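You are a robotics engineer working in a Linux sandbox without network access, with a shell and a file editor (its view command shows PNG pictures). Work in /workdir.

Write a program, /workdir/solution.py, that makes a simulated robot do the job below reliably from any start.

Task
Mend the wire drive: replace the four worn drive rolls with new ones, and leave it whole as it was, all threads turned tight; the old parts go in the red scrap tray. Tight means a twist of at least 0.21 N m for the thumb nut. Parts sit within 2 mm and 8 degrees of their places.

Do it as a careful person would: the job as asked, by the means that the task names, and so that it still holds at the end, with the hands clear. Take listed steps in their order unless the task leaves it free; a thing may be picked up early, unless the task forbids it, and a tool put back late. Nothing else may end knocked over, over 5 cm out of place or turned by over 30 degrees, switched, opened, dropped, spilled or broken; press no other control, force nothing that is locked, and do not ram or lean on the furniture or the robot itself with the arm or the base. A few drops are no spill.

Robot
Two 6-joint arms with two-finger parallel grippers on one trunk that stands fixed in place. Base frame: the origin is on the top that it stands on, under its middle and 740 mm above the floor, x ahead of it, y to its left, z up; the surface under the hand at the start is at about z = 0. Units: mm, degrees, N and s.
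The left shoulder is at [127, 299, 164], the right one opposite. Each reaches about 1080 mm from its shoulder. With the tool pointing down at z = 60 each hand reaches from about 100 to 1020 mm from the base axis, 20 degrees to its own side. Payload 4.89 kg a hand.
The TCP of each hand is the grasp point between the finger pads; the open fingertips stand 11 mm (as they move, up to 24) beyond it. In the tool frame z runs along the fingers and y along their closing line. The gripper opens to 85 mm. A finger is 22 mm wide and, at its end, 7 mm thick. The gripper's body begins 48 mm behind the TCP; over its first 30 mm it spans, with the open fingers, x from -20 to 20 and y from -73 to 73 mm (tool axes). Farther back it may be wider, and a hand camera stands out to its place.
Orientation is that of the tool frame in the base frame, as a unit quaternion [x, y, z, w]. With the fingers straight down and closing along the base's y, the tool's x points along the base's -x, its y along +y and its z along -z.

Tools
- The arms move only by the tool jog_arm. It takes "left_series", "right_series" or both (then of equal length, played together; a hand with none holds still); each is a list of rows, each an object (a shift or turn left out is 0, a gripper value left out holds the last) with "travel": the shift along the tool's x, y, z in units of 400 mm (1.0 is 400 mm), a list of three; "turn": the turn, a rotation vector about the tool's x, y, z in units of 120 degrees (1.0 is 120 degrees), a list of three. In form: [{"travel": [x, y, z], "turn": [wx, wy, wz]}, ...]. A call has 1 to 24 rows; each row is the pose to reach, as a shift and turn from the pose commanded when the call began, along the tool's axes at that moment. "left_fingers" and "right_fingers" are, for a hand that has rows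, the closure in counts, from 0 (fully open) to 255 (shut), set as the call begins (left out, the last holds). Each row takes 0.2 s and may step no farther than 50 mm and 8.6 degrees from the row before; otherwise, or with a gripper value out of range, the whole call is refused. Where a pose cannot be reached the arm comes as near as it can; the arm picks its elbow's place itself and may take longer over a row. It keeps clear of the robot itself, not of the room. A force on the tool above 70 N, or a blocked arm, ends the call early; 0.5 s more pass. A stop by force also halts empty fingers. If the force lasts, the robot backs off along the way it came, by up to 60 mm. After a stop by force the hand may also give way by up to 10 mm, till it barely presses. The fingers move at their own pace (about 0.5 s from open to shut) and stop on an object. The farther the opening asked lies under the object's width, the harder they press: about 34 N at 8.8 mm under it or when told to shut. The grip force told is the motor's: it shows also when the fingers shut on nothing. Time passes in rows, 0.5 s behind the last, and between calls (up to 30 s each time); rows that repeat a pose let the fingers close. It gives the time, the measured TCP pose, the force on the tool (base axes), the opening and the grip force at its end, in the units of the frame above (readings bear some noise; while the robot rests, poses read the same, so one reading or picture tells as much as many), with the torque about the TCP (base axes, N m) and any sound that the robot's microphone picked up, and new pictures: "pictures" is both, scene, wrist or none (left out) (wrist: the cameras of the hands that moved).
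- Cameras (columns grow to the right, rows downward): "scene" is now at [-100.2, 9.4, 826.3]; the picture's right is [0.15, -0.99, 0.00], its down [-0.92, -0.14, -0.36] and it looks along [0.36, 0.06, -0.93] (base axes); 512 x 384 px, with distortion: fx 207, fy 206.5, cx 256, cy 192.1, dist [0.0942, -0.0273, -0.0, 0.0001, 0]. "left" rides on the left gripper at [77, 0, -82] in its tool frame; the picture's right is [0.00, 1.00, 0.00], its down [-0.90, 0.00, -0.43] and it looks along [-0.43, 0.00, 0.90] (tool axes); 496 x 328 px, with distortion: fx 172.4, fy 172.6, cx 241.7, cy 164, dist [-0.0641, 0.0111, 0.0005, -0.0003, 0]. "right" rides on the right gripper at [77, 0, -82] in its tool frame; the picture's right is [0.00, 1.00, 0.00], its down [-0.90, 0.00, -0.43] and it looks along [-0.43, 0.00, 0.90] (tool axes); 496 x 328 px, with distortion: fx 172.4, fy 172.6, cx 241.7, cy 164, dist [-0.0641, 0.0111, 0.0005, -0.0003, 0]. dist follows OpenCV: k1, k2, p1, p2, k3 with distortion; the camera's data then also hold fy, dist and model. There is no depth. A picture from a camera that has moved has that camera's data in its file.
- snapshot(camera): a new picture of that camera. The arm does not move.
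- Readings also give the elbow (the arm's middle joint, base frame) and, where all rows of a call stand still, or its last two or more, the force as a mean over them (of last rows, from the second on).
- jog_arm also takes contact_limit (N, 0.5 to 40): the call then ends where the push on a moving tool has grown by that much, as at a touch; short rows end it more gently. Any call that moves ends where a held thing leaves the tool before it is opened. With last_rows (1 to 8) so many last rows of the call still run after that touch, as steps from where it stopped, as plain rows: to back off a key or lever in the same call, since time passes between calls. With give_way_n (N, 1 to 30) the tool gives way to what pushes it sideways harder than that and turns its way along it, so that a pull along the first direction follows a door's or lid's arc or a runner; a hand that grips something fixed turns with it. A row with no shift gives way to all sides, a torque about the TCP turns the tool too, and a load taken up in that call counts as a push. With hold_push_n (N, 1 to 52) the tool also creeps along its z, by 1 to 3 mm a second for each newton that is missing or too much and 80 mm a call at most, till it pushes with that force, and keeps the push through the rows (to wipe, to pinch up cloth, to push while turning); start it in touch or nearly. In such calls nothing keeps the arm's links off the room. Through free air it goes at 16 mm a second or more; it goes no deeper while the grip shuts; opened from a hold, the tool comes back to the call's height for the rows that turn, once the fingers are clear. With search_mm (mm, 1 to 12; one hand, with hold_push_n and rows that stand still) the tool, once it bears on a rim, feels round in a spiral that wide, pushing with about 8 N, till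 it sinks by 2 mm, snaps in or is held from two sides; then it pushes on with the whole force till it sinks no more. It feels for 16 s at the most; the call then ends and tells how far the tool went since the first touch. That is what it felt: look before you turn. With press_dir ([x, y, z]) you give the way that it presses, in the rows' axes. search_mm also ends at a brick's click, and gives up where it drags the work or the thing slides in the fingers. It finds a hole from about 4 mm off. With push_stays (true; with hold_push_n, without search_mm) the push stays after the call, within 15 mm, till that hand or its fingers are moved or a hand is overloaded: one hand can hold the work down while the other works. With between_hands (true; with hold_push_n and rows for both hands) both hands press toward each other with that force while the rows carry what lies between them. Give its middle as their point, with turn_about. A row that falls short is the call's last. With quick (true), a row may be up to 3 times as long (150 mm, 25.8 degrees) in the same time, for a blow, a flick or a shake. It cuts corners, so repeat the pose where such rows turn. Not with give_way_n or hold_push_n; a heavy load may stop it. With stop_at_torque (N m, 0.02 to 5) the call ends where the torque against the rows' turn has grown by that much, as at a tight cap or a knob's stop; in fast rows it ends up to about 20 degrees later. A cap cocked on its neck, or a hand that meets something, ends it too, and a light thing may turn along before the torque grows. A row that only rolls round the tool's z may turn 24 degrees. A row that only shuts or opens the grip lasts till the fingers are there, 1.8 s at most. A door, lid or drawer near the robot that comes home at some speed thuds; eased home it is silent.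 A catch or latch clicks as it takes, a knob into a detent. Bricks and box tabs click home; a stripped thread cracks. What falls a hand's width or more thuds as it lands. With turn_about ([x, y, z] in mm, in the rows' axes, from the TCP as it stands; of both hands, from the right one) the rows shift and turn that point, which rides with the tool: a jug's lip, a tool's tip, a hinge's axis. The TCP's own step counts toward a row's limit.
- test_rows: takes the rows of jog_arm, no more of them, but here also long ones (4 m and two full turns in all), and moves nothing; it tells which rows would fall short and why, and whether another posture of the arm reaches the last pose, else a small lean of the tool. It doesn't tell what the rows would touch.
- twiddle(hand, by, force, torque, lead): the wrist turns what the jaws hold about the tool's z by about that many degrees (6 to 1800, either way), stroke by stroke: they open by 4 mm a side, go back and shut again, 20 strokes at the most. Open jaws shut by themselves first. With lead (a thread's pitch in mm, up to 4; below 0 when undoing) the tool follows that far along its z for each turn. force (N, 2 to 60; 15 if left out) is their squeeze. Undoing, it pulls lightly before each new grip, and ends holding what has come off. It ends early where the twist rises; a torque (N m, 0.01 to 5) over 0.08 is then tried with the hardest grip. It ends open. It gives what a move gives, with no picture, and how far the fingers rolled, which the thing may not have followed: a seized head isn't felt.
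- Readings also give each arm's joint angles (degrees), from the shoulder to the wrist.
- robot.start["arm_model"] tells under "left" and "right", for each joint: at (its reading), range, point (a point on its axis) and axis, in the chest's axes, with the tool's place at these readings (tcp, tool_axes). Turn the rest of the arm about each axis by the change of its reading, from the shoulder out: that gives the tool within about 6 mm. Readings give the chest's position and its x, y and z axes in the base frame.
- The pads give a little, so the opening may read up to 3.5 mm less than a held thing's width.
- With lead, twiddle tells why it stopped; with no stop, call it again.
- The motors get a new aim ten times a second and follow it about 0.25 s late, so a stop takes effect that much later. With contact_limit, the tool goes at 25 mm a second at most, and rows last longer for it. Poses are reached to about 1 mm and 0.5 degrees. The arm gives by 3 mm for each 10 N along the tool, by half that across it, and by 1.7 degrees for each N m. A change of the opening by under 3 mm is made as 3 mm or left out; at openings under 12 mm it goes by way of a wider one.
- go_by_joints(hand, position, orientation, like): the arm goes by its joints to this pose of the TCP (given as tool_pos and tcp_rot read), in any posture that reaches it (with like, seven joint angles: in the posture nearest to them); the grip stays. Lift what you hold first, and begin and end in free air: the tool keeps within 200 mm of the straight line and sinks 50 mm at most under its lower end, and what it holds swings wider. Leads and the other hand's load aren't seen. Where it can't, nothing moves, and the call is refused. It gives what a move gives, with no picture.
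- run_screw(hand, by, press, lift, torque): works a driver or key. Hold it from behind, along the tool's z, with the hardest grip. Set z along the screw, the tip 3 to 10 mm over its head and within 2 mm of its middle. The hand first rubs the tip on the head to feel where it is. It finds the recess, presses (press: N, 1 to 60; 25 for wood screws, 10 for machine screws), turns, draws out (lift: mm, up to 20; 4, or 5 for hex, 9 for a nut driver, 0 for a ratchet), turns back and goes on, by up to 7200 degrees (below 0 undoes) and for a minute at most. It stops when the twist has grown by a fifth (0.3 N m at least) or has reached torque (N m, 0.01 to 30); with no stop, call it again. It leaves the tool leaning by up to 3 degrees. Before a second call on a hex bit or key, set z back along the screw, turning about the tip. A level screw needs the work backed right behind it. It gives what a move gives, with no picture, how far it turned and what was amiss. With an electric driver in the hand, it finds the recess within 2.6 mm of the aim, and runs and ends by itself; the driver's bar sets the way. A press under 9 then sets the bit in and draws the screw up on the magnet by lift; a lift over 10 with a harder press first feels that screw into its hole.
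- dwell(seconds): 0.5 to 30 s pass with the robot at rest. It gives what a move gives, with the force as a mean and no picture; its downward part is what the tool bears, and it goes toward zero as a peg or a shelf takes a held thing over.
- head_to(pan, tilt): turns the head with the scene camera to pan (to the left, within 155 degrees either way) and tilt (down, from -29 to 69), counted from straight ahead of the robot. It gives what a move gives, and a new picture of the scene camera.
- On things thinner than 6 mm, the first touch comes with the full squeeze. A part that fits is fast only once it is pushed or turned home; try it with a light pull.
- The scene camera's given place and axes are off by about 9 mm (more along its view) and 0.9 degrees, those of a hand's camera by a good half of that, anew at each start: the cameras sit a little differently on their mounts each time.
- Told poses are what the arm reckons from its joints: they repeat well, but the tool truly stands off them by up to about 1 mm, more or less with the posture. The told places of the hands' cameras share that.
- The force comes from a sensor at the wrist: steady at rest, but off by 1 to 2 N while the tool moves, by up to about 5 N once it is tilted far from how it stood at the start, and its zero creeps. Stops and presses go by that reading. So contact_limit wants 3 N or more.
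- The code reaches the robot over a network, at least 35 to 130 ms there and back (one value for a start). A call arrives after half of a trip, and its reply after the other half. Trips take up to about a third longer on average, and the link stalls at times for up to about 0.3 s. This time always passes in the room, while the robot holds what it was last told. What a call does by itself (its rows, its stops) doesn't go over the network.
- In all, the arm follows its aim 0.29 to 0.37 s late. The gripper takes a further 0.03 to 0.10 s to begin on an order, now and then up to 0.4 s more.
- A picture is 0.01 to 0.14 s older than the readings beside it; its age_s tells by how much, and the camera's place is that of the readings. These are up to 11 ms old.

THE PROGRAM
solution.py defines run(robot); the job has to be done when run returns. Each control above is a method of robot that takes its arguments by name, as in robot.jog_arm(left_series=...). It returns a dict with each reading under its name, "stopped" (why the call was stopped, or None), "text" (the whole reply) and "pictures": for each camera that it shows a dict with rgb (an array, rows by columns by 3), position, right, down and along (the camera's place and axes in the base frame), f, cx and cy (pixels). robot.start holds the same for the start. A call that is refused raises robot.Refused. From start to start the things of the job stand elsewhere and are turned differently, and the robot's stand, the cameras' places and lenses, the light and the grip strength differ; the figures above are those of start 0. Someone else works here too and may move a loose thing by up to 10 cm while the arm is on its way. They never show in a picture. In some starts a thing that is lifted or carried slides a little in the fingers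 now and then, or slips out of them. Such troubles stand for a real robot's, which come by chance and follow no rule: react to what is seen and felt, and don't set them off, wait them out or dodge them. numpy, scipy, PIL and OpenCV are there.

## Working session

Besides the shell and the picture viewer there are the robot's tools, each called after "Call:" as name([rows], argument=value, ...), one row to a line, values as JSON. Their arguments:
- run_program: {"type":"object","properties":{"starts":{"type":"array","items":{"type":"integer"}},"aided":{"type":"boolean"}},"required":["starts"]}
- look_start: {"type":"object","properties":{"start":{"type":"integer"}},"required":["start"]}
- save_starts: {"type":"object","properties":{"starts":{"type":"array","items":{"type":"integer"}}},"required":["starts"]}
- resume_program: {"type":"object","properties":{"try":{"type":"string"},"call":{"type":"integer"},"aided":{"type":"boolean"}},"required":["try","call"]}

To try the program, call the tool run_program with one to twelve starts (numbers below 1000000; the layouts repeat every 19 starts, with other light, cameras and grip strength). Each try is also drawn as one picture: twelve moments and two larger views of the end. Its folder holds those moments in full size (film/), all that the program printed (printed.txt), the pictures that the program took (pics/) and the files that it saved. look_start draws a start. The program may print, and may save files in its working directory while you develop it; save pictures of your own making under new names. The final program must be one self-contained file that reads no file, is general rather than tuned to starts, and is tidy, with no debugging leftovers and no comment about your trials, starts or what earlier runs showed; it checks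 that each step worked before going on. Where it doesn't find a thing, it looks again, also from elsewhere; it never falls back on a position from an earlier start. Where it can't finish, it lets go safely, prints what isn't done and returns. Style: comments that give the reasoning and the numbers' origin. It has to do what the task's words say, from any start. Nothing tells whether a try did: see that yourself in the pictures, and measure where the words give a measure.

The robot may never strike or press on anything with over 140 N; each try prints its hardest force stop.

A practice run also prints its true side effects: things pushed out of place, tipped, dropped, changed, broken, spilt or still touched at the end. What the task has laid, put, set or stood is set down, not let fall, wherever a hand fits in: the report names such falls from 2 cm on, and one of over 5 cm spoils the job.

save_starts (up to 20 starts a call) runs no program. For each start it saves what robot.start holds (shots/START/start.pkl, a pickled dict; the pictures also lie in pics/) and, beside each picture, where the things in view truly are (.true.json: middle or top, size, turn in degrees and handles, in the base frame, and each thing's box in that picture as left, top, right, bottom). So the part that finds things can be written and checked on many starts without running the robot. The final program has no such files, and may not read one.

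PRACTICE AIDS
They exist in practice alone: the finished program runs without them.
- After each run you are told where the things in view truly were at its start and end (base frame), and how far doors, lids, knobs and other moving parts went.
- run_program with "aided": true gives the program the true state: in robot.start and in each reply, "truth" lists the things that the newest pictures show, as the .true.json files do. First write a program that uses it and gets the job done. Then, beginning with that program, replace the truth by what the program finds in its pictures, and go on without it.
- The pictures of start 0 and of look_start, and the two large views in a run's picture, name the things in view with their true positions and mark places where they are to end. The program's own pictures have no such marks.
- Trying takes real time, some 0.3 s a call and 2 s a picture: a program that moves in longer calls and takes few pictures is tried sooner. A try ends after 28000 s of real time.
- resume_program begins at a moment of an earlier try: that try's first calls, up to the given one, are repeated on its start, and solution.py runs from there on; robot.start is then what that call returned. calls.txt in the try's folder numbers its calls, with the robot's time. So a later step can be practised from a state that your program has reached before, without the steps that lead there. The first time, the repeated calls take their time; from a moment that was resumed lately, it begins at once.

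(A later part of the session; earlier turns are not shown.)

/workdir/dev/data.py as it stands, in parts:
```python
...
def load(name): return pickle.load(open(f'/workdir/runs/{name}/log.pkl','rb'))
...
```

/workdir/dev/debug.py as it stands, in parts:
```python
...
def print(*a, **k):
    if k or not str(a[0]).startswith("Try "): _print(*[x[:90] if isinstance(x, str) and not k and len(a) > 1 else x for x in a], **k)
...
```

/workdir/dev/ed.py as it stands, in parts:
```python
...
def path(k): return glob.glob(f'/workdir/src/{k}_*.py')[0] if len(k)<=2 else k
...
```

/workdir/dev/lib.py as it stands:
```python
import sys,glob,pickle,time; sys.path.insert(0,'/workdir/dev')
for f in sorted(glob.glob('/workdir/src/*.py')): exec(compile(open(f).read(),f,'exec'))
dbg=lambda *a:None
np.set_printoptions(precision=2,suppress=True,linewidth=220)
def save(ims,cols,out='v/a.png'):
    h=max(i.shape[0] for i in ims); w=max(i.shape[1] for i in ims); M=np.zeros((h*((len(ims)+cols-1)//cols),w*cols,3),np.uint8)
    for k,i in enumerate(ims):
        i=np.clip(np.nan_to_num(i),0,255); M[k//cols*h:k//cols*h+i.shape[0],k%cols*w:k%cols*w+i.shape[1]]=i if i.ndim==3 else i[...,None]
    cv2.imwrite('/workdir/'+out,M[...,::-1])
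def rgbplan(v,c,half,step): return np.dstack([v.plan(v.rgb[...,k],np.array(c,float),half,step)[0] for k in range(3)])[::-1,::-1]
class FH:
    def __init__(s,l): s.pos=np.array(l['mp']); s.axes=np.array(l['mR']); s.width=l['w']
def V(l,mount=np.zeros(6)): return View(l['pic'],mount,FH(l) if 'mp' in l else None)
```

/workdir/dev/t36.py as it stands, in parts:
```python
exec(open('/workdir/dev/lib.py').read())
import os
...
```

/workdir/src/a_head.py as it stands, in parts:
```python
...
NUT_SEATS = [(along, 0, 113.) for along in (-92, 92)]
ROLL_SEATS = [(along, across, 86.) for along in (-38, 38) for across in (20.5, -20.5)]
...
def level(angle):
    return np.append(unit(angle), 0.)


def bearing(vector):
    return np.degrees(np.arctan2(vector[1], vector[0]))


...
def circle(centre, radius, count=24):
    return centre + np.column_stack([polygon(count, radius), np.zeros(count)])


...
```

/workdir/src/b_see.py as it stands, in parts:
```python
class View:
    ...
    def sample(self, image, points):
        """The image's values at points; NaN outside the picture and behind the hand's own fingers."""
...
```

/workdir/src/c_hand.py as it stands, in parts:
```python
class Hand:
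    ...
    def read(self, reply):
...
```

Call:
run_program(starts=[83,84,85,86,87,88,89,90,91,92,93,94])

```text
start 83: the program ran to its end; ended at 1244 s after 476 calls; force stops 0; side effects: none; picture: runs/034_start83/film.png
truly, at the start (base frame, mm): new drive roll middle [329.0, 203.0, 6.0], turned -1.0 degrees; new drive roll middle [436.0, 142.0, 6.0], turned 179.0 degrees; new drive roll middle [446.0, 71.0, 6.0], turned -146.0 degrees; new drive roll middle [107.0, 39.0, 6.0], turned -125.0 degrees; keeper plate middle [300.0, -30.0, 91.0], turned -90.0 degrees; thumb nut middle [300.0, 62.0, 104.0], turned -90.0 degrees; thumb nut middle [300.0, -122.0, 104.0], turned -90.0 degrees; worn drive roll middle [279.0, 8.0, 80.0], turned -90.0 degrees; worn drive roll middle [279.0, -68.0, 80.0], turned -90.0 degrees; worn drive roll middle [320.0, 8.0, 80.0], turned -90.0 degrees; worn drive roll middle [320.0, -68.0, 80.0], turned -90.0 degrees; red scrap tray top [311.0, -261.0, 4.0], turned -116.0 degrees; leaflet middle [599.0, -71.0, 133.0], turned -94.0 degrees; corner block middle [482.0, -455.0, 22.0], turned -90.0 degrees; corner block middle [377.0, -455.0, 22.0], turned -90.0 degrees; red scrap tray middle [311.0, -261.0, 15.0], turned -116.0 degrees
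truly, at the end (base frame, mm): new drive roll middle [279.0, -68.0, 80.0], turned 27.0 degrees; new drive roll middle [321.0, -68.0, 80.0], turned -151.0 degrees; new drive roll middle [321.0, 8.0, 80.0], turned -151.0 degrees; new drive roll middle [280.0, 8.0, 80.0], turned -150.0 degrees; keeper plate middle [300.0, -30.0, 91.0], turned -90.0 degrees; thumb nut middle [300.0, 62.0, 104.0], turned -138.0 degrees; thumb nut middle [300.0, -122.0, 104.0], turned -28.0 degrees; worn drive roll middle [327.0, -299.0, 10.0], turned -25.0 degrees; worn drive roll middle [269.0, -273.0, 10.0], turned -25.0 degrees; worn drive roll middle [350.0, -249.0, 10.0], turned -25.0 degrees; worn drive roll middle [293.0, -222.0, 10.0], turned -25.0 degrees; red scrap tray top [311.0, -260.0, 4.0], turned -116.0 degrees; leaflet middle [599.0, -71.0, 133.0], turned -94.0 degrees; red scrap tray middle [311.0, -260.0, 15.0], turned -116.0 degrees
Done.

start 84: the program ran to its end; ended at 1284 s after 452 calls; force stops 0; side effects: none; picture: runs/034_start84/film.png
truly, at the start (base frame, mm): new drive roll middle [185.0, 72.0, 6.0], turned 50.0 degrees; new drive roll middle [385.0, 386.0, 6.0], turned -116.0 degrees; new drive roll middle [384.0, 301.0, 6.0], turned -105.0 degrees; new drive roll middle [146.0, 151.0, 6.0], turned -98.0 degrees; keeper plate middle [300.0, 120.0, 91.0], turned -90.0 degrees; thumb nut middle [300.0, 212.0, 104.0], turned -90.0 degrees; thumb nut middle [300.0, 28.0, 104.0], turned -90.0 degrees; worn drive roll middle [279.0, 158.0, 80.0], turned -90.0 degrees; worn drive roll middle [279.0, 82.0, 80.0], turned -90.0 degrees; worn drive roll middle [320.0, 158.0, 80.0], turned -90.0 degrees; worn drive roll middle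 [320.0, 82.0, 80.0], turned -90.0 degrees; red scrap tray top [302.0, -94.0, 4.0], turned -98.0 degrees; leaflet middle [571.0, 0.0, 133.0], turned -94.0 degrees; red scrap tray middle [302.0, -94.0, 15.0], turned -98.0 degrees
truly, at the end (base frame, mm): new drive roll middle [280.0, 158.0, 80.0], turned 31.0 degrees; new drive roll middle [280.0, 82.0, 80.0], turned -92.0 degrees; new drive roll middle [321.0, 158.0, 80.0], turned -89.0 degrees; new drive roll middle [320.0, 82.0, 80.0], turned -89.0 degrees; keeper plate middle [300.0, 120.0, 91.0], turned -90.0 degrees; thumb nut middle [300.0, 212.0, 104.0], turned -85.0 degrees; thumb nut middle [300.0, 28.0, 104.0], turned -107.0 degrees; worn drive roll middle [328.0, -127.0, 10.0], turned -10.0 degrees; worn drive roll middle [265.0, -115.0, 10.0], turned -10.0 degrees; worn drive roll middle [338.0, -71.0, 10.0], turned -10.0 degrees; worn drive roll middle [275.0, -60.0, 10.0], turned -10.0 degrees; red scrap tray top [302.0, -94.0, 4.0], turned -98.0 degrees; leaflet middle [571.0, 0.0, 133.0], turned -94.0 degrees; red scrap tray middle [302.0, -94.0, 15.0], turned -98.0 degrees; stop pin middle [290.0, -274.0, 30.0], turned 90.0 degrees; corner block middle [377.0, -305.0, 22.0], turned -90.0 degrees
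Done.

start 85: the program ran to its end; ended at 1253 s after 466 calls; force stops 0; side effects: none; picture: runs/034_start85/film.png
truly, at the start (base frame, mm): new drive roll middle [326.0, 294.0, 6.0], turned -159.0 degrees; new drive roll middle [335.0, 403.0, 6.0], turned 26.0 degrees; new drive roll middle [145.0, 124.0, 6.0], turned 68.0 degrees; keeper plate middle [250.0, 120.0, 91.0], turned -90.0 degrees; thumb nut middle [250.0, 212.0, 104.0], turned -90.0 degrees; thumb nut middle [250.0, 28.0, 104.0], turned -90.0 degrees; worn drive roll middle [229.0, 158.0, 80.0], turned -90.0 degrees; worn drive roll middle [229.0, 82.0, 80.0], turned -90.0 degrees; worn drive roll middle [270.0, 158.0, 80.0], turned -90.0 degrees; worn drive roll middle [270.0, 82.0, 80.0], turned -90.0 degrees; red scrap tray top [318.0, -131.0, 4.0], turned -88.0 degrees; leaflet middle [534.0, 116.0, 133.0], turned -89.0 degrees; red scrap tray middle [318.0, -131.0, 15.0], turned -88.0 degrees
truly, at the end (base frame, mm): new drive roll middle [230.0, 158.0, 80.0], turned -89.0 degrees; new drive roll middle [270.0, 82.0, 80.0], turned -29.0 degrees; new drive roll middle [230.0, 82.0, 80.0], turned -149.0 degrees; new drive roll middle [271.0, 158.0, 80.0], turned 90.0 degrees; keeper plate middle [250.0, 120.0, 91.0], turned -90.0 degrees; thumb nut middle [250.0, 212.0, 104.0], turned -83.0 degrees; thumb nut middle [250.0, 28.0, 104.0], turned -34.0 degrees; worn drive roll middle [286.0, -103.0, 10.0], turned -180.0 degrees; worn drive roll middle [350.0, -104.0, 10.0], turned -180.0 degrees; worn drive roll middle [285.0, -159.0, 10.0], turned -180.0 degrees; worn drive roll middle [349.0, -160.0, 10.0], turned -180.0 degrees; red scrap tray top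 [318.0, -131.0, 4.0], turned -88.0 degrees; red scrap tray middle [318.0, -131.0, 15.0], turned -88.0 degrees; leaflet middle [534.0, 116.0, 133.0], turned -89.0 degrees; stop pin middle [240.0, -274.0, 30.0], turned 90.0 degrees; corner block middle [327.0, -305.0, 22.0], turned -90.0 degrees
Done.

start 86: the program ran to its end; ended at 1831 s after 1312 calls; force stops 0; side effects: none; picture: runs/034_start86/film.png
truly, at the start (base frame, mm): new drive roll middle [199.0, 80.0, 6.0], turned -41.0 degrees; new drive roll middle [96.0, 251.0, 6.0], turned -46.0 degrees; new drive roll middle [323.0, 367.0, 6.0], turned 45.0 degrees; new drive roll middle [462.0, 157.0, 6.0], turned -119.0 degrees; keeper plate middle [300.0, 70.0, 91.0], turned -90.0 degrees; thumb nut middle [300.0, 162.0, 104.0], turned -90.0 degrees; thumb nut middle [300.0, -22.0, 104.0], turned -90.0 degrees; worn drive roll middle [279.0, 108.0, 80.0], turned -90.0 degrees; worn drive roll middle [279.0, 32.0, 80.0], turned -90.0 degrees; worn drive roll middle [320.0, 108.0, 80.0], turned -90.0 degrees; worn drive roll middle [320.0, 32.0, 80.0], turned -90.0 degrees; red scrap tray top [282.0, -153.0, 4.0], turned -82.0 degrees; leaflet middle [615.0, 118.0, 133.0], turned -93.0 degrees; corner block middle [482.0, -355.0, 22.0], turned -90.0 degrees; corner block middle [377.0, -355.0, 22.0], turned -90.0 degrees; red scrap tray middle [282.0, -153.0, 15.0], turned -82.0 degrees
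truly, at the end (base frame, mm): new drive roll middle [321.0, 108.0, 80.0], turned -30.0 degrees; new drive roll middle [321.0, 32.0, 80.0], turned -28.0 degrees; new drive roll middle [280.0, 32.0, 80.0], turned 30.0 degrees; new drive roll middle [280.0, 108.0, 80.0], turned -91.0 degrees; keeper plate middle [616.0, -200.0, 4.0], turned 180.0 degrees; thumb nut middle [201.0, 295.0, 9.0], turned -44.0 degrees; thumb nut middle [126.0, -65.0, 9.0], turned -87.0 degrees; worn drive roll middle [247.0, -129.0, 10.0], turned -170.0 degrees; worn drive roll middle [311.0, -118.0, 10.0], turned -170.0 degrees; worn drive roll middle [256.0, -184.0, 10.0], turned -170.0 degrees; worn drive roll middle [320.0, -174.0, 10.0], turned -169.0 degrees; red scrap tray top [282.0, -153.0, 4.0], turned -82.0 degrees; red scrap tray middle [282.0, -153.0, 15.0], turned -82.0 degrees
Try 1: the keeper plate does not go onto its seat.
Try 2: the keeper plate doesn't lie as it was set down.
Try 3: the keeper plate does not go onto its seat.
Try 4: something lies where the keeper plate was to go.
Try 5: the keeper plate doesn't lie as it was set down.
Try 6: the keeper plate does not go onto its seat.
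Try 7: something lies where the keeper plate was to go.
Try 8: the keeper plate doesn't lie as it was set down.
Try 9: the keeper plate does not go onto its seat.
Try 10: the keeper plate doesn't lie as it was set down.
Try 11: the keeper plate does not go onto its seat.
Try 12: the keeper plate doesn't lie as it was set down.
Stopped: the keeper plate doesn't lie as it was set down. Not done: keeper plate on, thumb nut on, thumb nut on, look into the tray, count the worn rolls, stand clear

start 87: the program ran to its end; ended at 1286 s after 464 calls; force stops 0; side effects: none; picture: runs/034_start87/film.png
truly, at the start (base frame, mm): new drive roll middle [165.0, 7.0, 6.0], turned -178.0 degrees; new drive roll middle [148.0, 234.0, 6.0], turned -163.0 degrees; new drive roll middle [280.0, 196.0, 6.0], turned -97.0 degrees; new drive roll middle [374.0, 197.0, 6.0], turned 115.0 degrees; keeper plate middle [300.0, -30.0, 91.0], turned -90.0 degrees; thumb nut middle [300.0, 62.0, 104.0], turned -90.0 degrees; thumb nut middle [300.0, -122.0, 104.0], turned -90.0 degrees; worn drive roll middle [279.0, 8.0, 80.0], turned -90.0 degrees; worn drive roll middle [280.0, -68.0, 80.0], turned -90.0 degrees; worn drive roll middle [320.0, 8.0, 80.0], turned -90.0 degrees; worn drive roll middle [321.0, -68.0, 80.0], turned -90.0 degrees; red scrap tray top [223.0, -244.0, 4.0], turned -72.0 degrees; corner block middle [482.0, -455.0, 22.0], turned -90.0 degrees; leaflet middle [590.0, -93.0, 133.0], turned -97.0 degrees; corner block middle [377.0, -455.0, 22.0], turned -90.0 degrees; corner block middle [482.0, -560.0, 22.0], turned -90.0 degrees
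truly, at the end (base frame, mm): new drive roll middle [320.0, 8.0, 80.0], turned -90.0 degrees; new drive roll middle [279.0, -68.0, 80.0], turned -149.0 degrees; new drive roll middle [280.0, 8.0, 80.0], turned -89.0 degrees; new drive roll middle [321.0, -68.0, 80.0], turned 90.0 degrees; keeper plate middle [300.0, -30.0, 91.0], turned -90.0 degrees; thumb nut middle [300.0, 62.0, 104.0], turned -107.0 degrees; thumb nut middle [300.0, -122.0, 104.0], turned 155.0 degrees; worn drive roll middle [184.0, -229.0, 10.0], turned -160.0 degrees; worn drive roll middle [244.0, -206.0, 10.0], turned -160.0 degrees; worn drive roll middle [203.0, -285.0, 10.0], turned -160.0 degrees; worn drive roll middle [261.0, -259.0, 10.0], turned -160.0 degrees; red scrap tray top [223.0, -244.0, 4.0], turned -72.0 degrees; leaflet middle [590.0, -93.0, 133.0], turned -97.0 degrees
Done.

start 88: the program ran to its end; ended at 1443 s after 605 calls; force stops 0; side effects: none; picture: runs/034_start88/film.png
truly, at the start (base frame, mm): new drive roll middle [195.0, 337.0, 6.0], turned 30.0 degrees; new drive roll middle [370.0, 318.0, 6.0], turned -104.0 degrees; new drive roll middle [292.0, 282.0, 6.0], turned 80.0 degrees; new drive roll middle [114.0, 82.0, 6.0], turned -23.0 degrees; keeper plate middle [250.0, 70.0, 91.0], turned -90.0 degrees; thumb nut middle [250.0, 162.0, 104.0], turned -90.0 degrees; thumb nut middle [250.0, -22.0, 104.0], turned -90.0 degrees; worn drive roll middle [229.0, 108.0, 80.0], turned -90.0 degrees; worn drive roll middle [229.0, 32.0, 80.0], turned -90.0 degrees; worn drive roll middle [270.0, 108.0, 80.0], turned -90.0 degrees; worn drive roll middle [270.0, 32.0, 80.0], turned -90.0 degrees; red scrap tray top [204.0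, -170.0, 4.0], turned -100.0 degrees; leaflet middle [547.0, 177.0, 133.0], turned -98.0 degrees; red scrap tray middle [204.0, -170.0, 15.0], turned -100.0 degrees
truly, at the end (base frame, mm): new drive roll middle [230.0, 32.0, 80.0], turned 89.0 degrees; new drive roll middle [271.0, 32.0, 80.0], turned -90.0 degrees; new drive roll middle [230.0, 108.0, 80.0], turned 89.0 degrees; new drive roll middle [271.0, 108.0, 80.0], turned -32.0 degrees; keeper plate middle [250.0, 70.0, 91.0], turned -90.0 degrees; thumb nut middle [250.0, 162.0, 104.0], turned -77.0 degrees; thumb nut middle [250.0, -22.0, 104.0], turned -75.0 degrees; worn drive roll middle [240.0, -147.0, 10.0], turned -10.0 degrees; worn drive roll middle [177.0, -136.0, 10.0], turned -10.0 degrees; worn drive roll middle [167.0, -192.0, 10.0], turned 170.0 degrees; worn drive roll middle [230.0, -203.0, 10.0], turned -10.0 degrees; red scrap tray top [204.0, -170.0, 4.0], turned -100.0 degrees; red scrap tray middle [204.0, -170.0, 15.0], turned -100.0 degrees
Try 1: the thumb nut is not on its stud.
Done.

start 89: the program ran to its end; ended at 1334 s after 510 calls; force stops 0; side effects: none; picture: runs/034_start89/film.png
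truly, at the start (base frame, mm): new drive roll middle [214.0, 310.0, 6.0], turned -86.0 degrees; new drive roll middle [122.0, 219.0, 6.0], turned -159.0 degrees; new drive roll middle [230.0, 413.0, 6.0], turned -149.0 degrees; new drive roll middle [104.0, 298.0, 6.0], turned 170.0 degrees; keeper plate middle [250.0, 120.0, 91.0], turned -90.0 degrees; thumb nut middle [250.0, 212.0, 104.0], turned -90.0 degrees; thumb nut middle [250.0, 28.0, 104.0], turned -90.0 degrees; worn drive roll middle [229.0, 158.0, 80.0], turned -90.0 degrees; worn drive roll middle [229.0, 82.0, 80.0], turned -90.0 degrees; worn drive roll middle [270.0, 158.0, 80.0], turned -90.0 degrees; worn drive roll middle [270.0, 82.0, 80.0], turned -90.0 degrees; red scrap tray top [284.0, -131.0, 4.0], turned -117.0 degrees; leaflet middle [561.0, 245.0, 133.0], turned -94.0 degrees; red scrap tray middle [284.0, -131.0, 15.0], turned -117.0 degrees; corner block middle [432.0, -305.0, 22.0], turned -90.0 degrees; corner block middle [327.0, -305.0, 22.0], turned -90.0 degrees
truly, at the end (base frame, mm): new drive roll middle [230.0, 158.0, 80.0], turned -90.0 degrees; new drive roll middle [270.0, 158.0, 80.0], turned -149.0 degrees; new drive roll middle [230.0, 82.0, 80.0], turned -152.0 degrees; new drive roll middle [271.0, 82.0, 80.0], turned 90.0 degrees; keeper plate middle [250.0, 120.0, 91.0], turned -90.0 degrees; thumb nut middle [250.0, 212.0, 104.0], turned -139.0 degrees; thumb nut middle [250.0, 28.0, 104.0], turned -26.0 degrees; worn drive roll middle [301.0, -171.0, 10.0], turned -25.0 degrees; worn drive roll middle [244.0, -144.0, 10.0], turned -25.0 degrees; worn drive roll middle [326.0, -117.0, 10.0], turned -25.0 degrees; worn drive roll middle [267.0, -94.0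, 10.0], turned -25.0 degrees; red scrap tray top [284.0, -131.0, 4.0], turned -117.0 degrees; red scrap tray middle [284.0, -131.0, 15.0], turned -117.0 degrees; stop pin middle [240.0, -274.0, 30.0], turned 90.0 degrees; corner block middle [327.0, -305.0, 22.0], turned -90.0 degrees
Done.

start 90: the program ran to its end; ended at 1279 s after 469 calls; force stops 0; side effects: none; picture: runs/034_start90/film.png
truly, at the start (base frame, mm): new drive roll middle [147.0, 232.0, 6.0], turned -168.0 degrees; new drive roll middle [386.0, 301.0, 6.0], turned 144.0 degrees; new drive roll middle [499.0, 265.0, 6.0], turned -46.0 degrees; keeper plate middle [300.0, 70.0, 91.0], turned -90.0 degrees; thumb nut middle [300.0, 162.0, 104.0], turned -90.0 degrees; thumb nut middle [300.0, -22.0, 104.0], turned -90.0 degrees; worn drive roll middle [279.0, 108.0, 80.0], turned -90.0 degrees; worn drive roll middle [279.0, 32.0, 80.0], turned -90.0 degrees; worn drive roll middle [320.0, 108.0, 80.0], turned -90.0 degrees; worn drive roll middle [320.0, 32.0, 80.0], turned -90.0 degrees; red scrap tray top [260.0, -192.0, 4.0], turned -74.0 degrees; leaflet middle [627.0, 3.0, 133.0], turned -88.0 degrees; red scrap tray middle [260.0, -192.0, 15.0], turned -74.0 degrees
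truly, at the end (base frame, mm): new drive roll middle [280.0, 108.0, 80.0], turned -149.0 degrees; new drive roll middle [279.0, 32.0, 80.0], turned 150.0 degrees; new drive roll middle [321.0, 108.0, 80.0], turned -152.0 degrees; new drive roll middle [320.0, 32.0, 80.0], turned 29.0 degrees; keeper plate middle [300.0, 70.0, 91.0], turned -90.0 degrees; thumb nut middle [300.0, 162.0, 104.0], turned -135.0 degrees; thumb nut middle [300.0, -22.0, 104.0], turned -28.0 degrees; worn drive roll middle [222.0, -171.0, 10.0], turned -165.0 degrees; worn drive roll middle [283.0, -155.0, 10.0], turned -165.0 degrees; worn drive roll middle [235.0, -225.0, 10.0], turned -161.0 degrees; worn drive roll middle [298.0, -210.0, 10.0], turned -165.0 degrees; red scrap tray top [260.0, -192.0, 4.0], turned -74.0 degrees; leaflet middle [627.0, 3.0, 133.0], turned -88.0 degrees; red scrap tray middle [260.0, -192.0, 15.0], turned -74.0 degrees
Try 1: the fingers did not close on the new roll.
Done.

start 91: the program ran to its end; ended at 1229 s after 446 calls; force stops 0; side effects: none; picture: runs/034_start91/film.png
truly, at the start (base frame, mm): new drive roll middle [514.0, 221.0, 6.0], turned -81.0 degrees; new drive roll middle [388.0, 251.0, 6.0], turned 163.0 degrees; new drive roll middle [142.0, -61.0, 6.0], turned -96.0 degrees; new drive roll middle [350.0, 142.0, 6.0], turned 151.0 degrees; keeper plate middle [300.0, -30.0, 91.0], turned -90.0 degrees; thumb nut middle [300.0, 62.0, 104.0], turned -90.0 degrees; thumb nut middle [300.0, -122.0, 104.0], turned -90.0 degrees; worn drive roll middle [279.0, 8.0, 80.0], turned -90.0 degrees; worn drive roll middle [280.0, -68.0, 80.0], turned -90.0 degrees; red scrap tray top [329.0, -284.0,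 4.0], turned -83.0 degrees; corner block middle [482.0, -455.0, 22.0], turned -90.0 degrees; leaflet middle [603.0, -71.0, 133.0], turned -89.0 degrees; corner block middle [482.0, -560.0, 22.0], turned -90.0 degrees; corner block middle [377.0, -455.0, 22.0], turned -90.0 degrees
truly, at the end (base frame, mm): new drive roll middle [280.0, -68.0, 80.0], turned -29.0 degrees; new drive roll middle [321.0, -68.0, 80.0], turned 151.0 degrees; new drive roll middle [280.0, 8.0, 80.0], turned -90.0 degrees; new drive roll middle [321.0, 8.0, 80.0], turned -150.0 degrees; keeper plate middle [300.0, -30.0, 91.0], turned -90.0 degrees; thumb nut middle [300.0, 62.0, 104.0], turned 122.0 degrees; thumb nut middle [300.0, -122.0, 104.0], turned 147.0 degrees; worn drive roll middle [293.0, -259.0, 10.0], turned -175.0 degrees; worn drive roll middle [357.0, -254.0, 10.0], turned -175.0 degrees; worn drive roll middle [299.0, -316.0, 10.0], turned -175.0 degrees; worn drive roll middle [362.0, -310.0, 10.0], turned -175.0 degrees; red scrap tray top [329.0, -284.0, 4.0], turned -83.0 degrees; leaflet middle [603.0, -71.0, 133.0], turned -89.0 degrees; red scrap tray middle [329.0, -284.0, 15.0], turned -83.0 degrees
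Done.

start 92: the program ran to its end; ended at 2068 s after 1396 calls; force stops 0; side effects: none; picture: runs/034_start92/film.png
truly, at the start (base frame, mm): new drive roll middle [435.0, 352.0, 6.0], turned -33.0 degrees; new drive roll middle [271.0, 245.0, 6.0], turned -165.0 degrees; new drive roll middle [382.0, 210.0, 6.0], turned 175.0 degrees; new drive roll middle [192.0, 241.0, 6.0], turned -36.0 degrees; keeper plate middle [300.0, 20.0, 91.0], turned -90.0 degrees; thumb nut middle [300.0, 112.0, 104.0], turned -90.0 degrees; thumb nut middle [300.0, -72.0, 104.0], turned -90.0 degrees; worn drive roll middle [279.0, 58.0, 80.0], turned -90.0 degrees; worn drive roll middle [279.0, -18.0, 80.0], turned -90.0 degrees; worn drive roll middle [320.0, 58.0, 80.0], turned -90.0 degrees; worn drive roll middle [320.0, -18.0, 80.0], turned -90.0 degrees; red scrap tray top [197.0, -208.0, 4.0], turned -65.0 degrees; leaflet middle [604.0, 28.0, 133.0], turned -91.0 degrees; corner block middle [482.0, -405.0, 22.0], turned -90.0 degrees; corner block middle [377.0, -405.0, 22.0], turned -90.0 degrees
truly, at the end (base frame, mm): new drive roll middle [280.0, -18.0, 80.0], turned -30.0 degrees; new drive roll middle [280.0, 58.0, 80.0], turned -152.0 degrees; new drive roll middle [320.0, 58.0, 80.0], turned 150.0 degrees; new drive roll middle [321.0, -18.0, 80.0], turned -31.0 degrees; keeper plate middle [391.0, 264.0, 4.0], turned 180.0 degrees; thumb nut middle [125.0, 175.0, 9.0], turned -89.0 degrees; thumb nut middle [124.0, -65.0, 9.0], turned -80.0 degrees; worn drive roll middle [156.0, -198.0, 10.0], turned -159.0 degrees; worn drive roll middle [213.0, -168.0, 10.0], turned -155.0 degrees; worn drive roll middle [181.0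, -250.0, 10.0], turned -155.0 degrees; worn drive roll middle [237.0, -219.0, 10.0], turned -155.0 degrees; red scrap tray top [197.0, -208.0, 4.0], turned -65.0 degrees; leaflet middle [604.0, 28.0, 133.0], turned -91.0 degrees
Try 1: the keeper plate does not go onto its seat.
Try 2: the keeper plate does not go onto its seat.
Try 3: the right arm stopped in row 4 (right hand): the held thing left the tool.
Try 4: the keeper plate does not go onto its seat.
Try 5: the keeper plate doesn't lie as it was set down.
Try 6: the keeper plate does not go onto its seat.
Try 7: the keeper plate doesn't lie as it was set down.
Try 8: the keeper plate does not go onto its seat.
Try 9: the keeper plate does not go onto its seat.
Try 10: the right arm stopped in row 9 (right hand): the held thing left the tool.
Try 11: the keeper plate does not go onto its seat.
Try 12: the keeper plate doesn't lie as it was set down.
Stopped: the keeper plate doesn't lie as it was set down. Not done: keeper plate on, thumb nut on, thumb nut on, look into the tray, count the worn rolls, stand clear

start 93: the program ran to its end; ended at 1253 s after 461 calls; force stops 0; side effects: none; picture: runs/034_start93/film.png
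truly, at the start (base frame, mm): new drive roll middle [110.0, 14.0, 6.0], turned -163.0 degrees; new drive roll middle [428.0, 247.0, 6.0], turned 103.0 degrees; new drive roll middle [308.0, 158.0, 6.0], turned -27.0 degrees; new drive roll middle [418.0, 165.0, 6.0], turned 56.0 degrees; keeper plate middle [300.0, -30.0, 91.0], turned -90.0 degrees; thumb nut middle [300.0, 62.0, 104.0], turned -90.0 degrees; thumb nut middle [300.0, -122.0, 104.0], turned -90.0 degrees; worn drive roll middle [279.0, 8.0, 80.0], turned -90.0 degrees; worn drive roll middle [279.0, -68.0, 80.0], turned -90.0 degrees; worn drive roll middle [320.0, 8.0, 80.0], turned -90.0 degrees; worn drive roll middle [320.0, -68.0, 80.0], turned -90.0 degrees; red scrap tray top [230.0, -249.0, 4.0], turned -86.0 degrees; corner block middle [482.0, -455.0, 22.0], turned -90.0 degrees; leaflet middle [589.0, -114.0, 133.0], turned -86.0 degrees; corner block middle [377.0, -455.0, 22.0], turned -90.0 degrees; corner block middle [482.0, -560.0, 22.0], turned -90.0 degrees
truly, at the end (base frame, mm): new drive roll middle [279.0, 8.0, 80.0], turned -151.0 degrees; new drive roll middle [279.0, -68.0, 80.0], turned 91.0 degrees; new drive roll middle [321.0, 8.0, 80.0], turned -90.0 degrees; new drive roll middle [320.0, -68.0, 80.0], turned 30.0 degrees; keeper plate middle [300.0, -30.0, 91.0], turned -90.0 degrees; thumb nut middle [300.0, 62.0, 104.0], turned -137.0 degrees; thumb nut middle [300.0, -122.0, 104.0], turned 150.0 degrees; worn drive roll middle [195.0, -225.0, 10.0], turned -175.0 degrees; worn drive roll middle [259.0, -218.0, 10.0], turned -175.0 degrees; worn drive roll middle [200.0, -283.0, 10.0], turned -175.0 degrees; worn drive roll middle [264.0, -276.0, 10.0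], turned -175.0 degrees; red scrap tray top [230.0, -249.0, 4.0], turned -86.0 degrees; leaflet middle [589.0, -114.0, 133.0], turned -86.0 degrees
Done.

start 94: the program ran to its end; ended at 1257 s after 490 calls; force stops 0; side effects: none; picture: runs/034_start94/film.png
truly, at the start (base frame, mm): new drive roll middle [293.0, 262.0, 6.0], turned -63.0 degrees; new drive roll middle [402.0, 180.0, 6.0], turned 146.0 degrees; new drive roll middle [142.0, 169.0, 6.0], turned -30.0 degrees; new drive roll middle [251.0, 187.0, 6.0], turned -16.0 degrees; keeper plate middle [250.0, -80.0, 91.0], turned -90.0 degrees; thumb nut middle [250.0, 12.0, 104.0], turned -90.0 degrees; thumb nut middle [250.0, -172.0, 104.0], turned -90.0 degrees; worn drive roll middle [230.0, -42.0, 80.0], turned -90.0 degrees; worn drive roll middle [230.0, -118.0, 80.0], turned -90.0 degrees; worn drive roll middle [271.0, -42.0, 80.0], turned -90.0 degrees; worn drive roll middle [271.0, -118.0, 80.0], turned -90.0 degrees; red scrap tray top [260.0, -326.0, 4.0], turned -113.0 degrees; leaflet middle [547.0, -111.0, 133.0], turned -90.0 degrees; corner block middle [432.0, -505.0, 22.0], turned -90.0 degrees; corner block middle [327.0, -505.0, 22.0], turned -90.0 degrees; corner block middle [432.0, -610.0, 22.0], turned -90.0 degrees
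truly, at the end (base frame, mm): new drive roll middle [230.0, -118.0, 80.0], turned -90.0 degrees; new drive roll middle [271.0, -118.0, 80.0], turned 151.0 degrees; new drive roll middle [230.0, -42.0, 80.0], turned -30.0 degrees; new drive roll middle [271.0, -42.0, 80.0], turned 29.0 degrees; keeper plate middle [250.0, -80.0, 91.0], turned -90.0 degrees; thumb nut middle [250.0, 12.0, 104.0], turned -133.0 degrees; thumb nut middle [250.0, -172.0, 104.0], turned -28.0 degrees; worn drive roll middle [277.0, -366.0, 10.0], turned 155.0 degrees; worn drive roll middle [301.0, -315.0, 10.0], turned -25.0 degrees; worn drive roll middle [218.0, -341.0, 10.0], turned 155.0 degrees; worn drive roll middle [244.0, -289.0, 10.0], turned -24.0 degrees; red scrap tray top [260.0, -326.0, 4.0], turned -113.0 degrees; leaflet middle [547.0, -111.0, 133.0], turned -90.0 degrees
Try 1: the right arm stopped in row 2 (right hand): the held thing left the tool.
Done.
```

```bash
cd /workdir
ls runs/034_start86 runs/034_start86/pics | head -20; ls runs/034_start86/pics | wc -l; sed -n 385,440p runs/034_start86/calls.txt | cut -c1-170; cat runs/034_start86/pics/$(ls runs/034_start86/pics | grep json | sed -n 60p)
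```

```text
runs/034_start86:
calls.txt
film
film.png
pics
printed.txt
solution.py

runs/034_start86/pics:
000_left.json
000_left.png
000_right.json
000_right.png
000_scene.json
000_scene.png
007_scene.json
007_scene.png
013_left.json
013_left.png
017_left.json
450
385 818.5 s snapshot
386 819.1 s test_rows
387 820.4 s test_rows
388 821.7 s test_rows
389 824.0 s jog_arm
390 826.2 s jog_arm
391 827.5 s jog_arm
392 827.6 s snapshot
393 828.2 s test_rows
394 828.4 s test_rows
395 828.6 s test_rows
396 829.7 s jog_arm
397 832.0 s jog_arm
398 834.4 s jog_arm
399 835.9 s jog_arm
400 837.6 s jog_arm
401 837.7 s test_rows
402 838.8 s jog_arm
403 838.8 s snapshot
404 839.6 s test_rows
405 839.7 s test_rows
406 839.7 s test_rows
407 840.8 s jog_arm
408 840.8 s snapshot
409 841.6 s test_rows
410 841.7 s test_rows
411 841.7 s test_rows
412 842.8 s jog_arm
413 845.3 s jog_arm
414 846.4 s jog_arm
415 846.4 s snapshot
416 848.2 s jog_arm
417 848.9 s test_rows
418 850.2 s jog_arm
419 852.5 s jog_arm
420 854.8 s jog_arm
421 855.9 s jog_arm
422 855.9 s snapshot
423 857.3 s jog_arm
424 859.2 s jog_arm
425 860.3 s jog_arm
426 860.4 s snapshot
427 861.8 s jog_arm
428 863.8 s jog_arm
429 864.9 s jog_arm
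430 864.9 s snapshot
431 866.4 s jog_arm
432 868.3 s jog_arm
433 869.4 s jog_arm
434 869.4 s snapshot
435 870.9 s jog_arm
436 872.9 s jog_arm
437 874.0 s jog_arm
438 874.0 s snapshot
439 875.5 s jog_arm
440 877.3 s jog_arm
{"position": [652.3, -262.8, 215.8], "right": [-0.7083, -0.7059, 0.0019], "down": [-0.6368, 0.6403, 0.4295], "along": [-0.3045, 0.303, -0.903], "f": 172.4, "cx": 241.7, "cy": 164.0, "fy": 172.6, "dist": [-0.0641, 0.0111, 0.0005, -0.0003, 0], "model": "radial", "age_s": 0.02}
```

View /workdir/runs/034_start86/film.png

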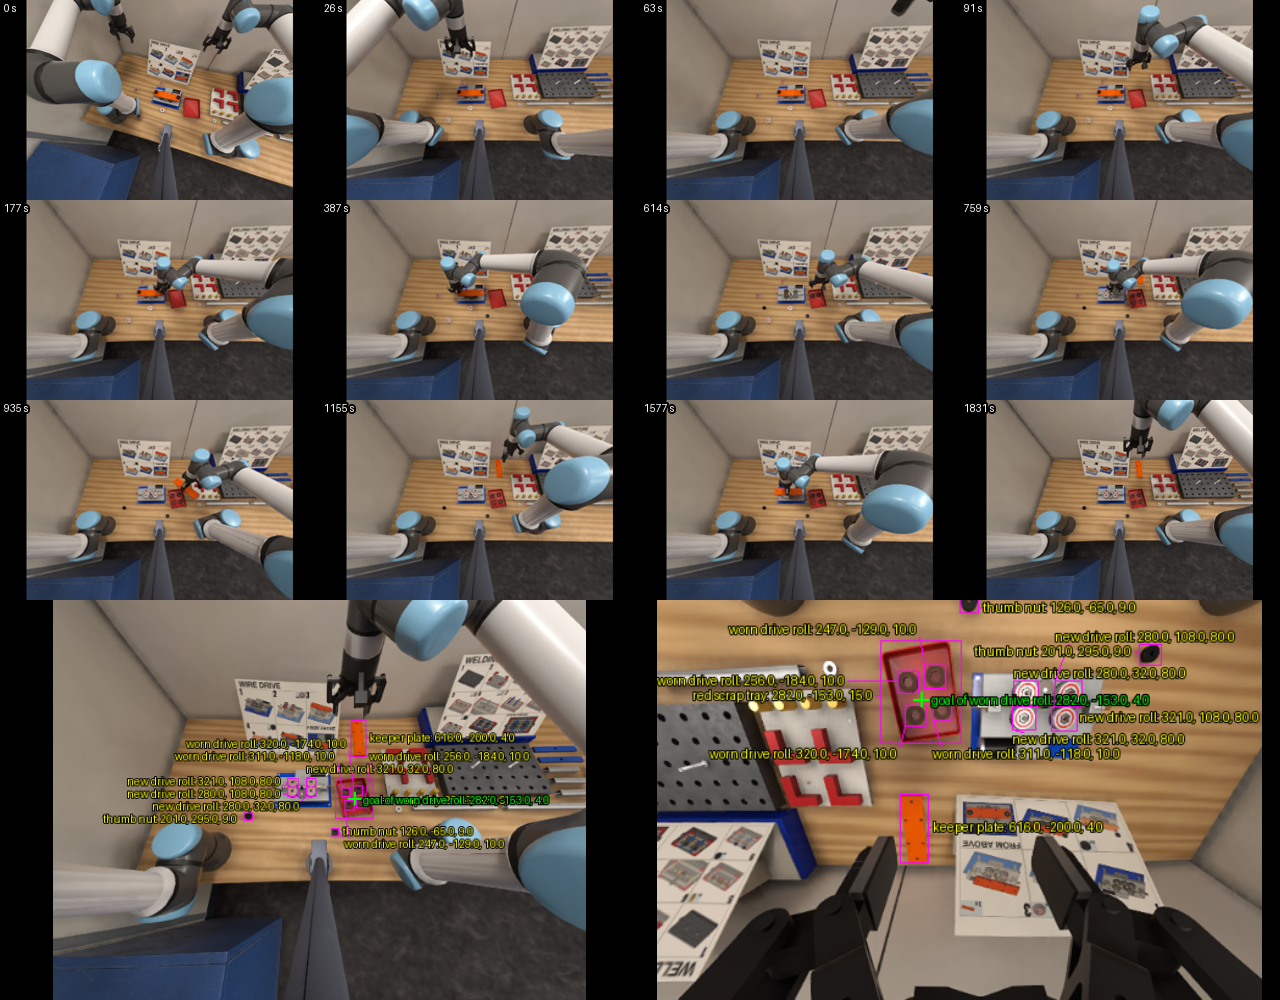

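```bash
cd /workdir && ls runs/034_start92/pics | grep png | sed -n 58,90p | tr '\n' ' '; cat > dev/t38.py <<'E'
exec(open('/workdir/dev/lib.py').read())
ims=[]
for a in sys.argv[2:]:
    d,n=a.split(':'); f=glob.glob(f"runs/{d.replace('_','_start')}/pics/{int(n):03d}_*.png")[0]
    im=cv2.imread(f)[...,::-1].copy(); cv2.putText(im,a,(2,12),0,.45,(0,255,0)); ims.append(im)
save(ims,int(sys.argv[1]))
E
python dev/t38.py 3 034_86:{408,415,422,426,430,446}
```

```text
1194_right.png 1198_right.png 1202_right.png 1206_right.png 1210_right.png 1214_right.png 1219_right.png 1223_right.png 1227_right.png 1231_right.png 1235_right.png 1252_right.png 1257_right.png 1261_right.png 1265_right.png 1269_right.png 1273_right.png 1277_right.png 1282_right.png 1295_right.png 1306_right.png 1311_right.png 1318_right.png 1324_right.png 1330_right.png 1341_right.png 1346_right.png 134_right.png 1353_right.png 1359_right.png 1363_right.png 1367_right.png 1371_right.png Traceback (most recent call last):
  File "/workdir/dev/t38.py", line 4, in <module>
    d,n=a.split(':'); f=glob.glob(f"runs/{d.replace('_','_start')}/pics/{int(n):03d}_*.png")[0]
                        ~~~~~~~~~~~~~~~~~~~~~~~~~~~~~~~~~~~~~~~~~~~~~~~~~~~~~~~~~~~~~~~~~~~~^^^
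IndexError: list index out of range
```

View /workdir/v/a.png

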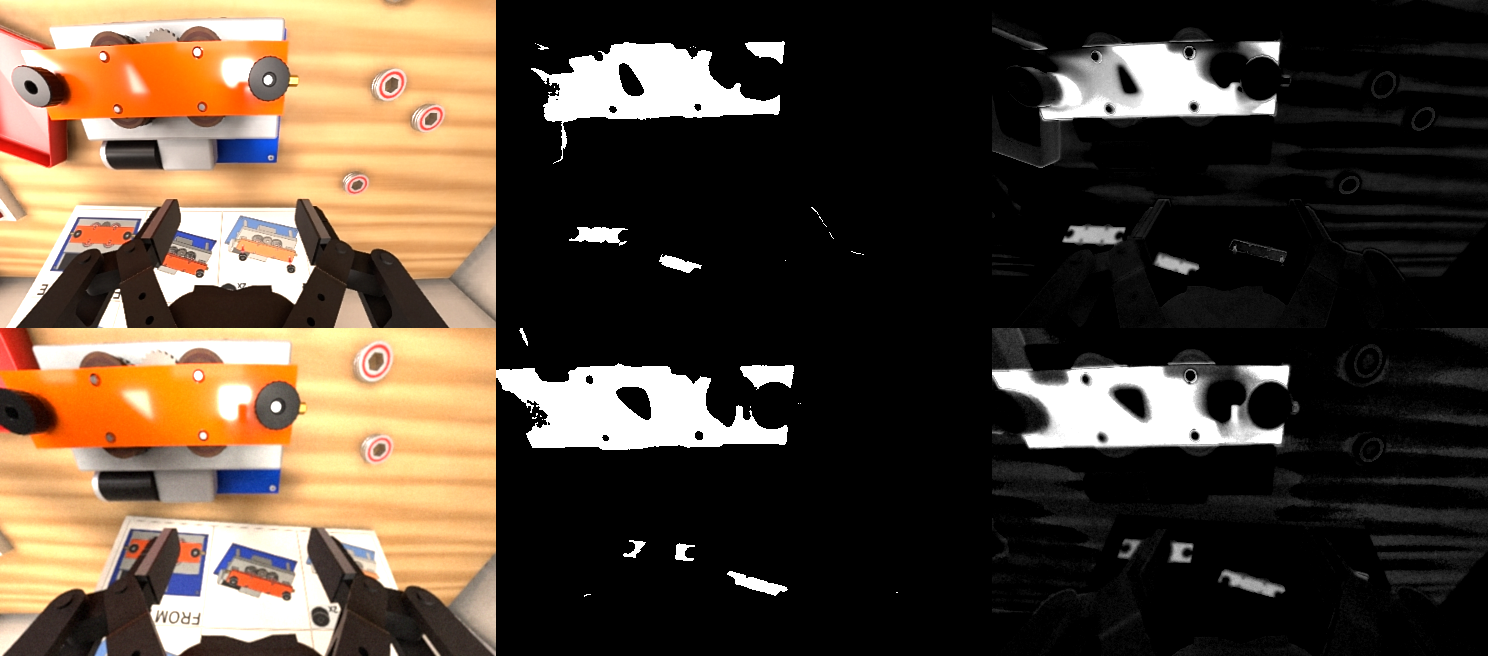

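```bash
cd /workdir && for s in 86 92; do ls runs/034_start$s/pics | grep png | sed 's/_right.png//;s/.png//' | sort -n | head -110 | tr '\n' ' '; echo; grep -n "snapshot" runs/034_start$s/calls.txt | awk -F'[: ]' '{printf "%s ",$2}' | cut -c1-420; echo; done; head -3 runs/034_start86/calls.txt
```

```text
000 000_left 000_scene 007_scene 013_left 017_left 020_left 024_left 027_left 031_left 046 049 053 056 060 063 069 073 078 083 102 114 134 145 160 171 175 178 182 194 205 217 228 238 248 261 271 277 284 291 297 302 309 315 322 327 334 341 347 354 360 367 373 379 382 385 390 396 403 410 417 424 435 440 448 455 459 463 467 471 475 479 484 488 492 496 500 504 508 512 516 526 537 544 548 552 556 560 564 568 573 585 596 601 608 615 619 624 628 632 636 640 644 648 652 656 660 664 668 673 
10 13 16 19 22 25 36 39 42 45 48 51 56 60 64 68 83 94 111 122 136 147 150 153 157 169 179 191 201 211 221 233 243 249 256 262 268 273 280 286 292 297 304 311 317 323 329 336 342 348 351 354 359 364 371 378 385 392 403 408 415 422 426 430 434 438 442 446 450 454 458 462 466 470 474 478 482 491 502 509 513 517 521 525 529 533 537 549 560 565 572 579 583 587 591 595 599 603 607 611 615 619 623 627 631 635 639 648 660 67

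000 000_left 000_scene 007_scene 013_left 017_left 020_left 024_left 027_left 031_left 046 049 053 056 060 063 069 073 078 083 102 114 134 145 159 170 174 177 181 192 203 214 225 236 246 258 268 274 282 288 294 300 307 315 321 326 333 339 346 351 358 365 371 374 377 383 390 396 400 404 408 412 416 421 425 429 433 437 441 445 449 453 457 468 479 484 491 497 501 506 510 514 518 522 526 530 534 538 542 547 551 555 559 574 579 583 588 592 596 600 605 617 628 633 641 647 651 655 659 663 
10 13 16 19 22 25 36 39 42 45 48 51 56 60 64 68 83 94 111 122 135 146 149 152 156 167 177 188 198 209 219 230 240 246 253 259 265 271 278 285 291 296 303 309 315 320 327 334 340 343 346 351 358 364 368 372 376 380 384 388 392 396 400 404 408 412 416 420 424 434 445 450 457 463 467 471 475 479 483 487 491 495 499 503 507 511 515 519 523 538 543 547 551 555 559 563 568 580 591 596 603 609 613 617 621 625 629 633 637 64

1 3.9 s jog_arm
2 9.3 s jog_arm
3 13.4 s jog_arm
```

```bash
cd /workdir && python dev/t38.py 3 034_86:{440,448,455,459,463,479} 034_92:{383,390,396} && echo ok
```

```text
ok
```

View /workdir/v/a.png

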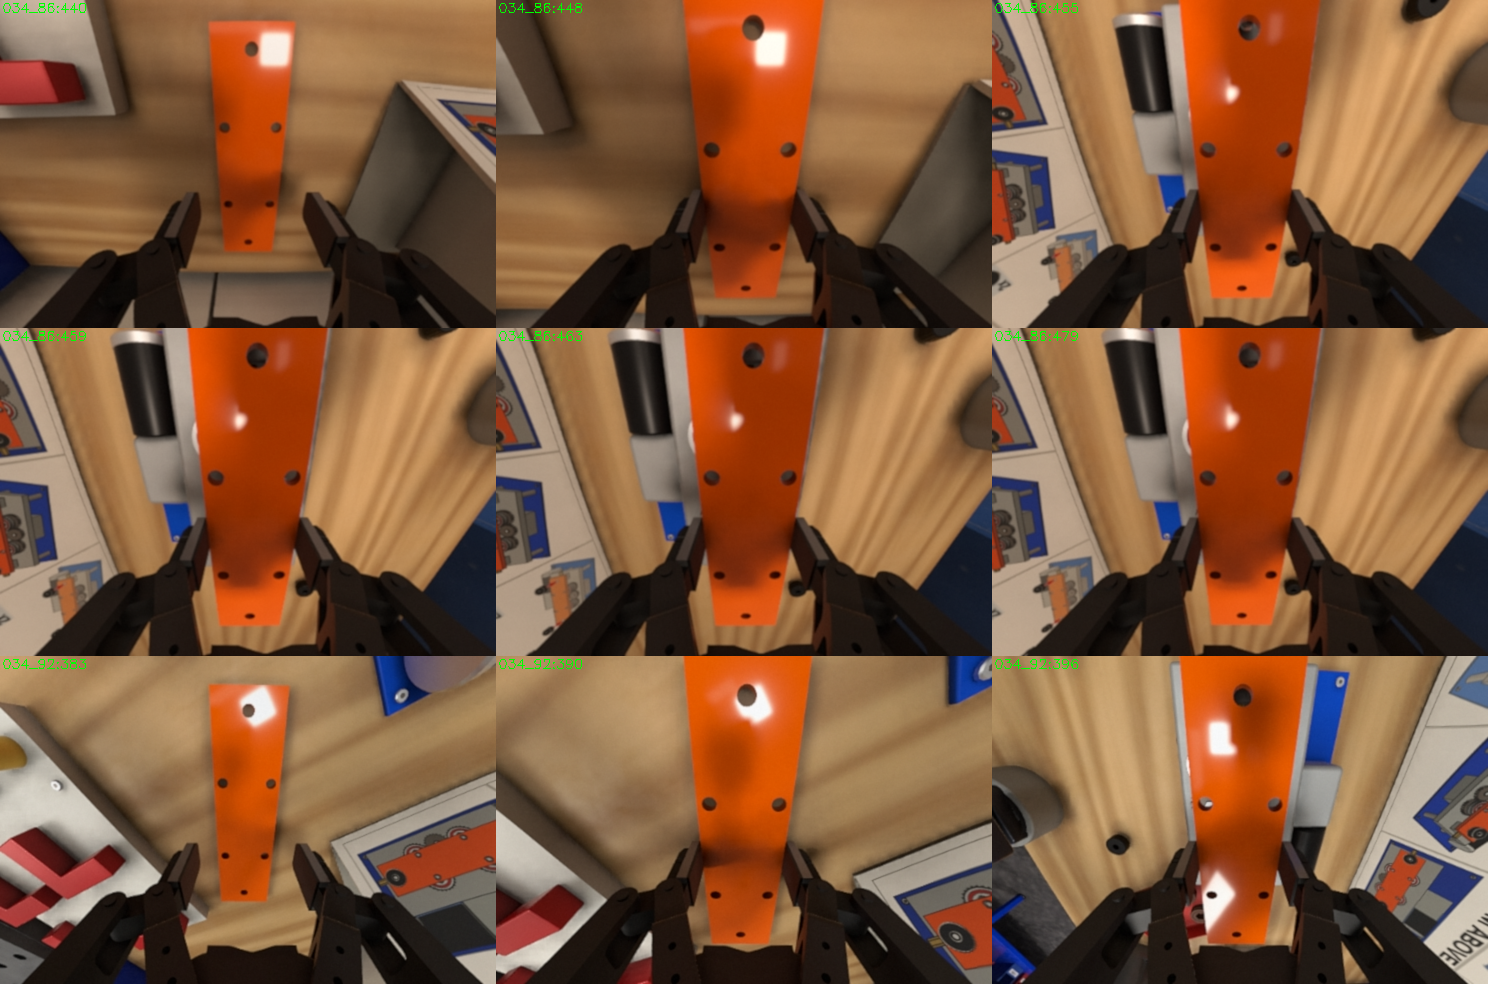

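```bash
cd /workdir
cat > dev/t39.py <<'E'
exec(open('/workdir/dev/lib.py').read())
import os,re
def nums(s): return [float(x) for x in re.findall(r'-?\d+\.?\d*',s)]
R=[]
for f in sorted(glob.glob('runs/0*_start*/dbg.txt')):
    d=os.path.dirname(f); T=open(f).readlines()
    if int(d[5:8])<17 or not any(l.startswith('  measure keeper') for l in T) or not os.path.exists(d+'/log.pkl'): continue
    L=pickle.load(open(d+'/log.pkl','rb')); n=0
    for k,line in enumerate(T):
        if line.startswith('  pic'): i=int(line.split()[1])
        if line.startswith('  measure keeper') and n<9:
            x=nums(line); l=L[i]
            if len(x)!=6 or 'mount' not in l: continue
            tr=[t for t in l['truth'] or [] if t['name'].startswith('keep')]
            how='held' if k+1<len(T) and T[k+1].startswith('  held') else 'bench' if x[2]==8 else 'seat' if abs(x[2]-95)<4 else 'other'
            R.append(dict(run=d[5:],i=i,l=l,x=x,how=how,truth=tr and tr[0])); n+=1
pickle.dump(R,open('dev/plates.pkl','wb'))
from collections import Counter
print(Counter((r['how'],bool(r['truth'])) for r in R))
ims=[]
for r in [r for r in R if r['how']=='held' and r['x'][5]>.45][::14][:8]:
    v=V(r['l'],r['l']['mount']); x=r['x']; yaw=bearing(r['l']['mR'][:,1])-90
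    a,b=np.meshgrid(np.arange(-115,115,.25),np.arange(-35,35,.25),indexing='ij')
    P=np.array(x[:3])+a[...,None]*level(yaw)+b[...,None]*level(yaw+90)
    im=np.dstack([v.sample(v.rgb[...,k],P) for k in range(3)]); im=np.ascontiguousarray(np.nan_to_num(im))
    for (u,w),rad in [(s[:2],3.5) for s in ROLL_SEATS]+[(s[:2],4.5) for s in NUT_SEATS]: cv2.circle(im,(int((w+35)*4),int((u+115)*4)),int(rad*4),(0,255,0))
    ims.append(im)
save(ims[:6],6)
E
OMP_NUM_THREADS=1 python dev/t39.py
```

```text
Counter({('bench', True): 102, ('bench', False): 72, ('held', True): 63, ('held', False): 63, ('seat', False): 31, ('seat', True): 20, ('other', False): 1})
```

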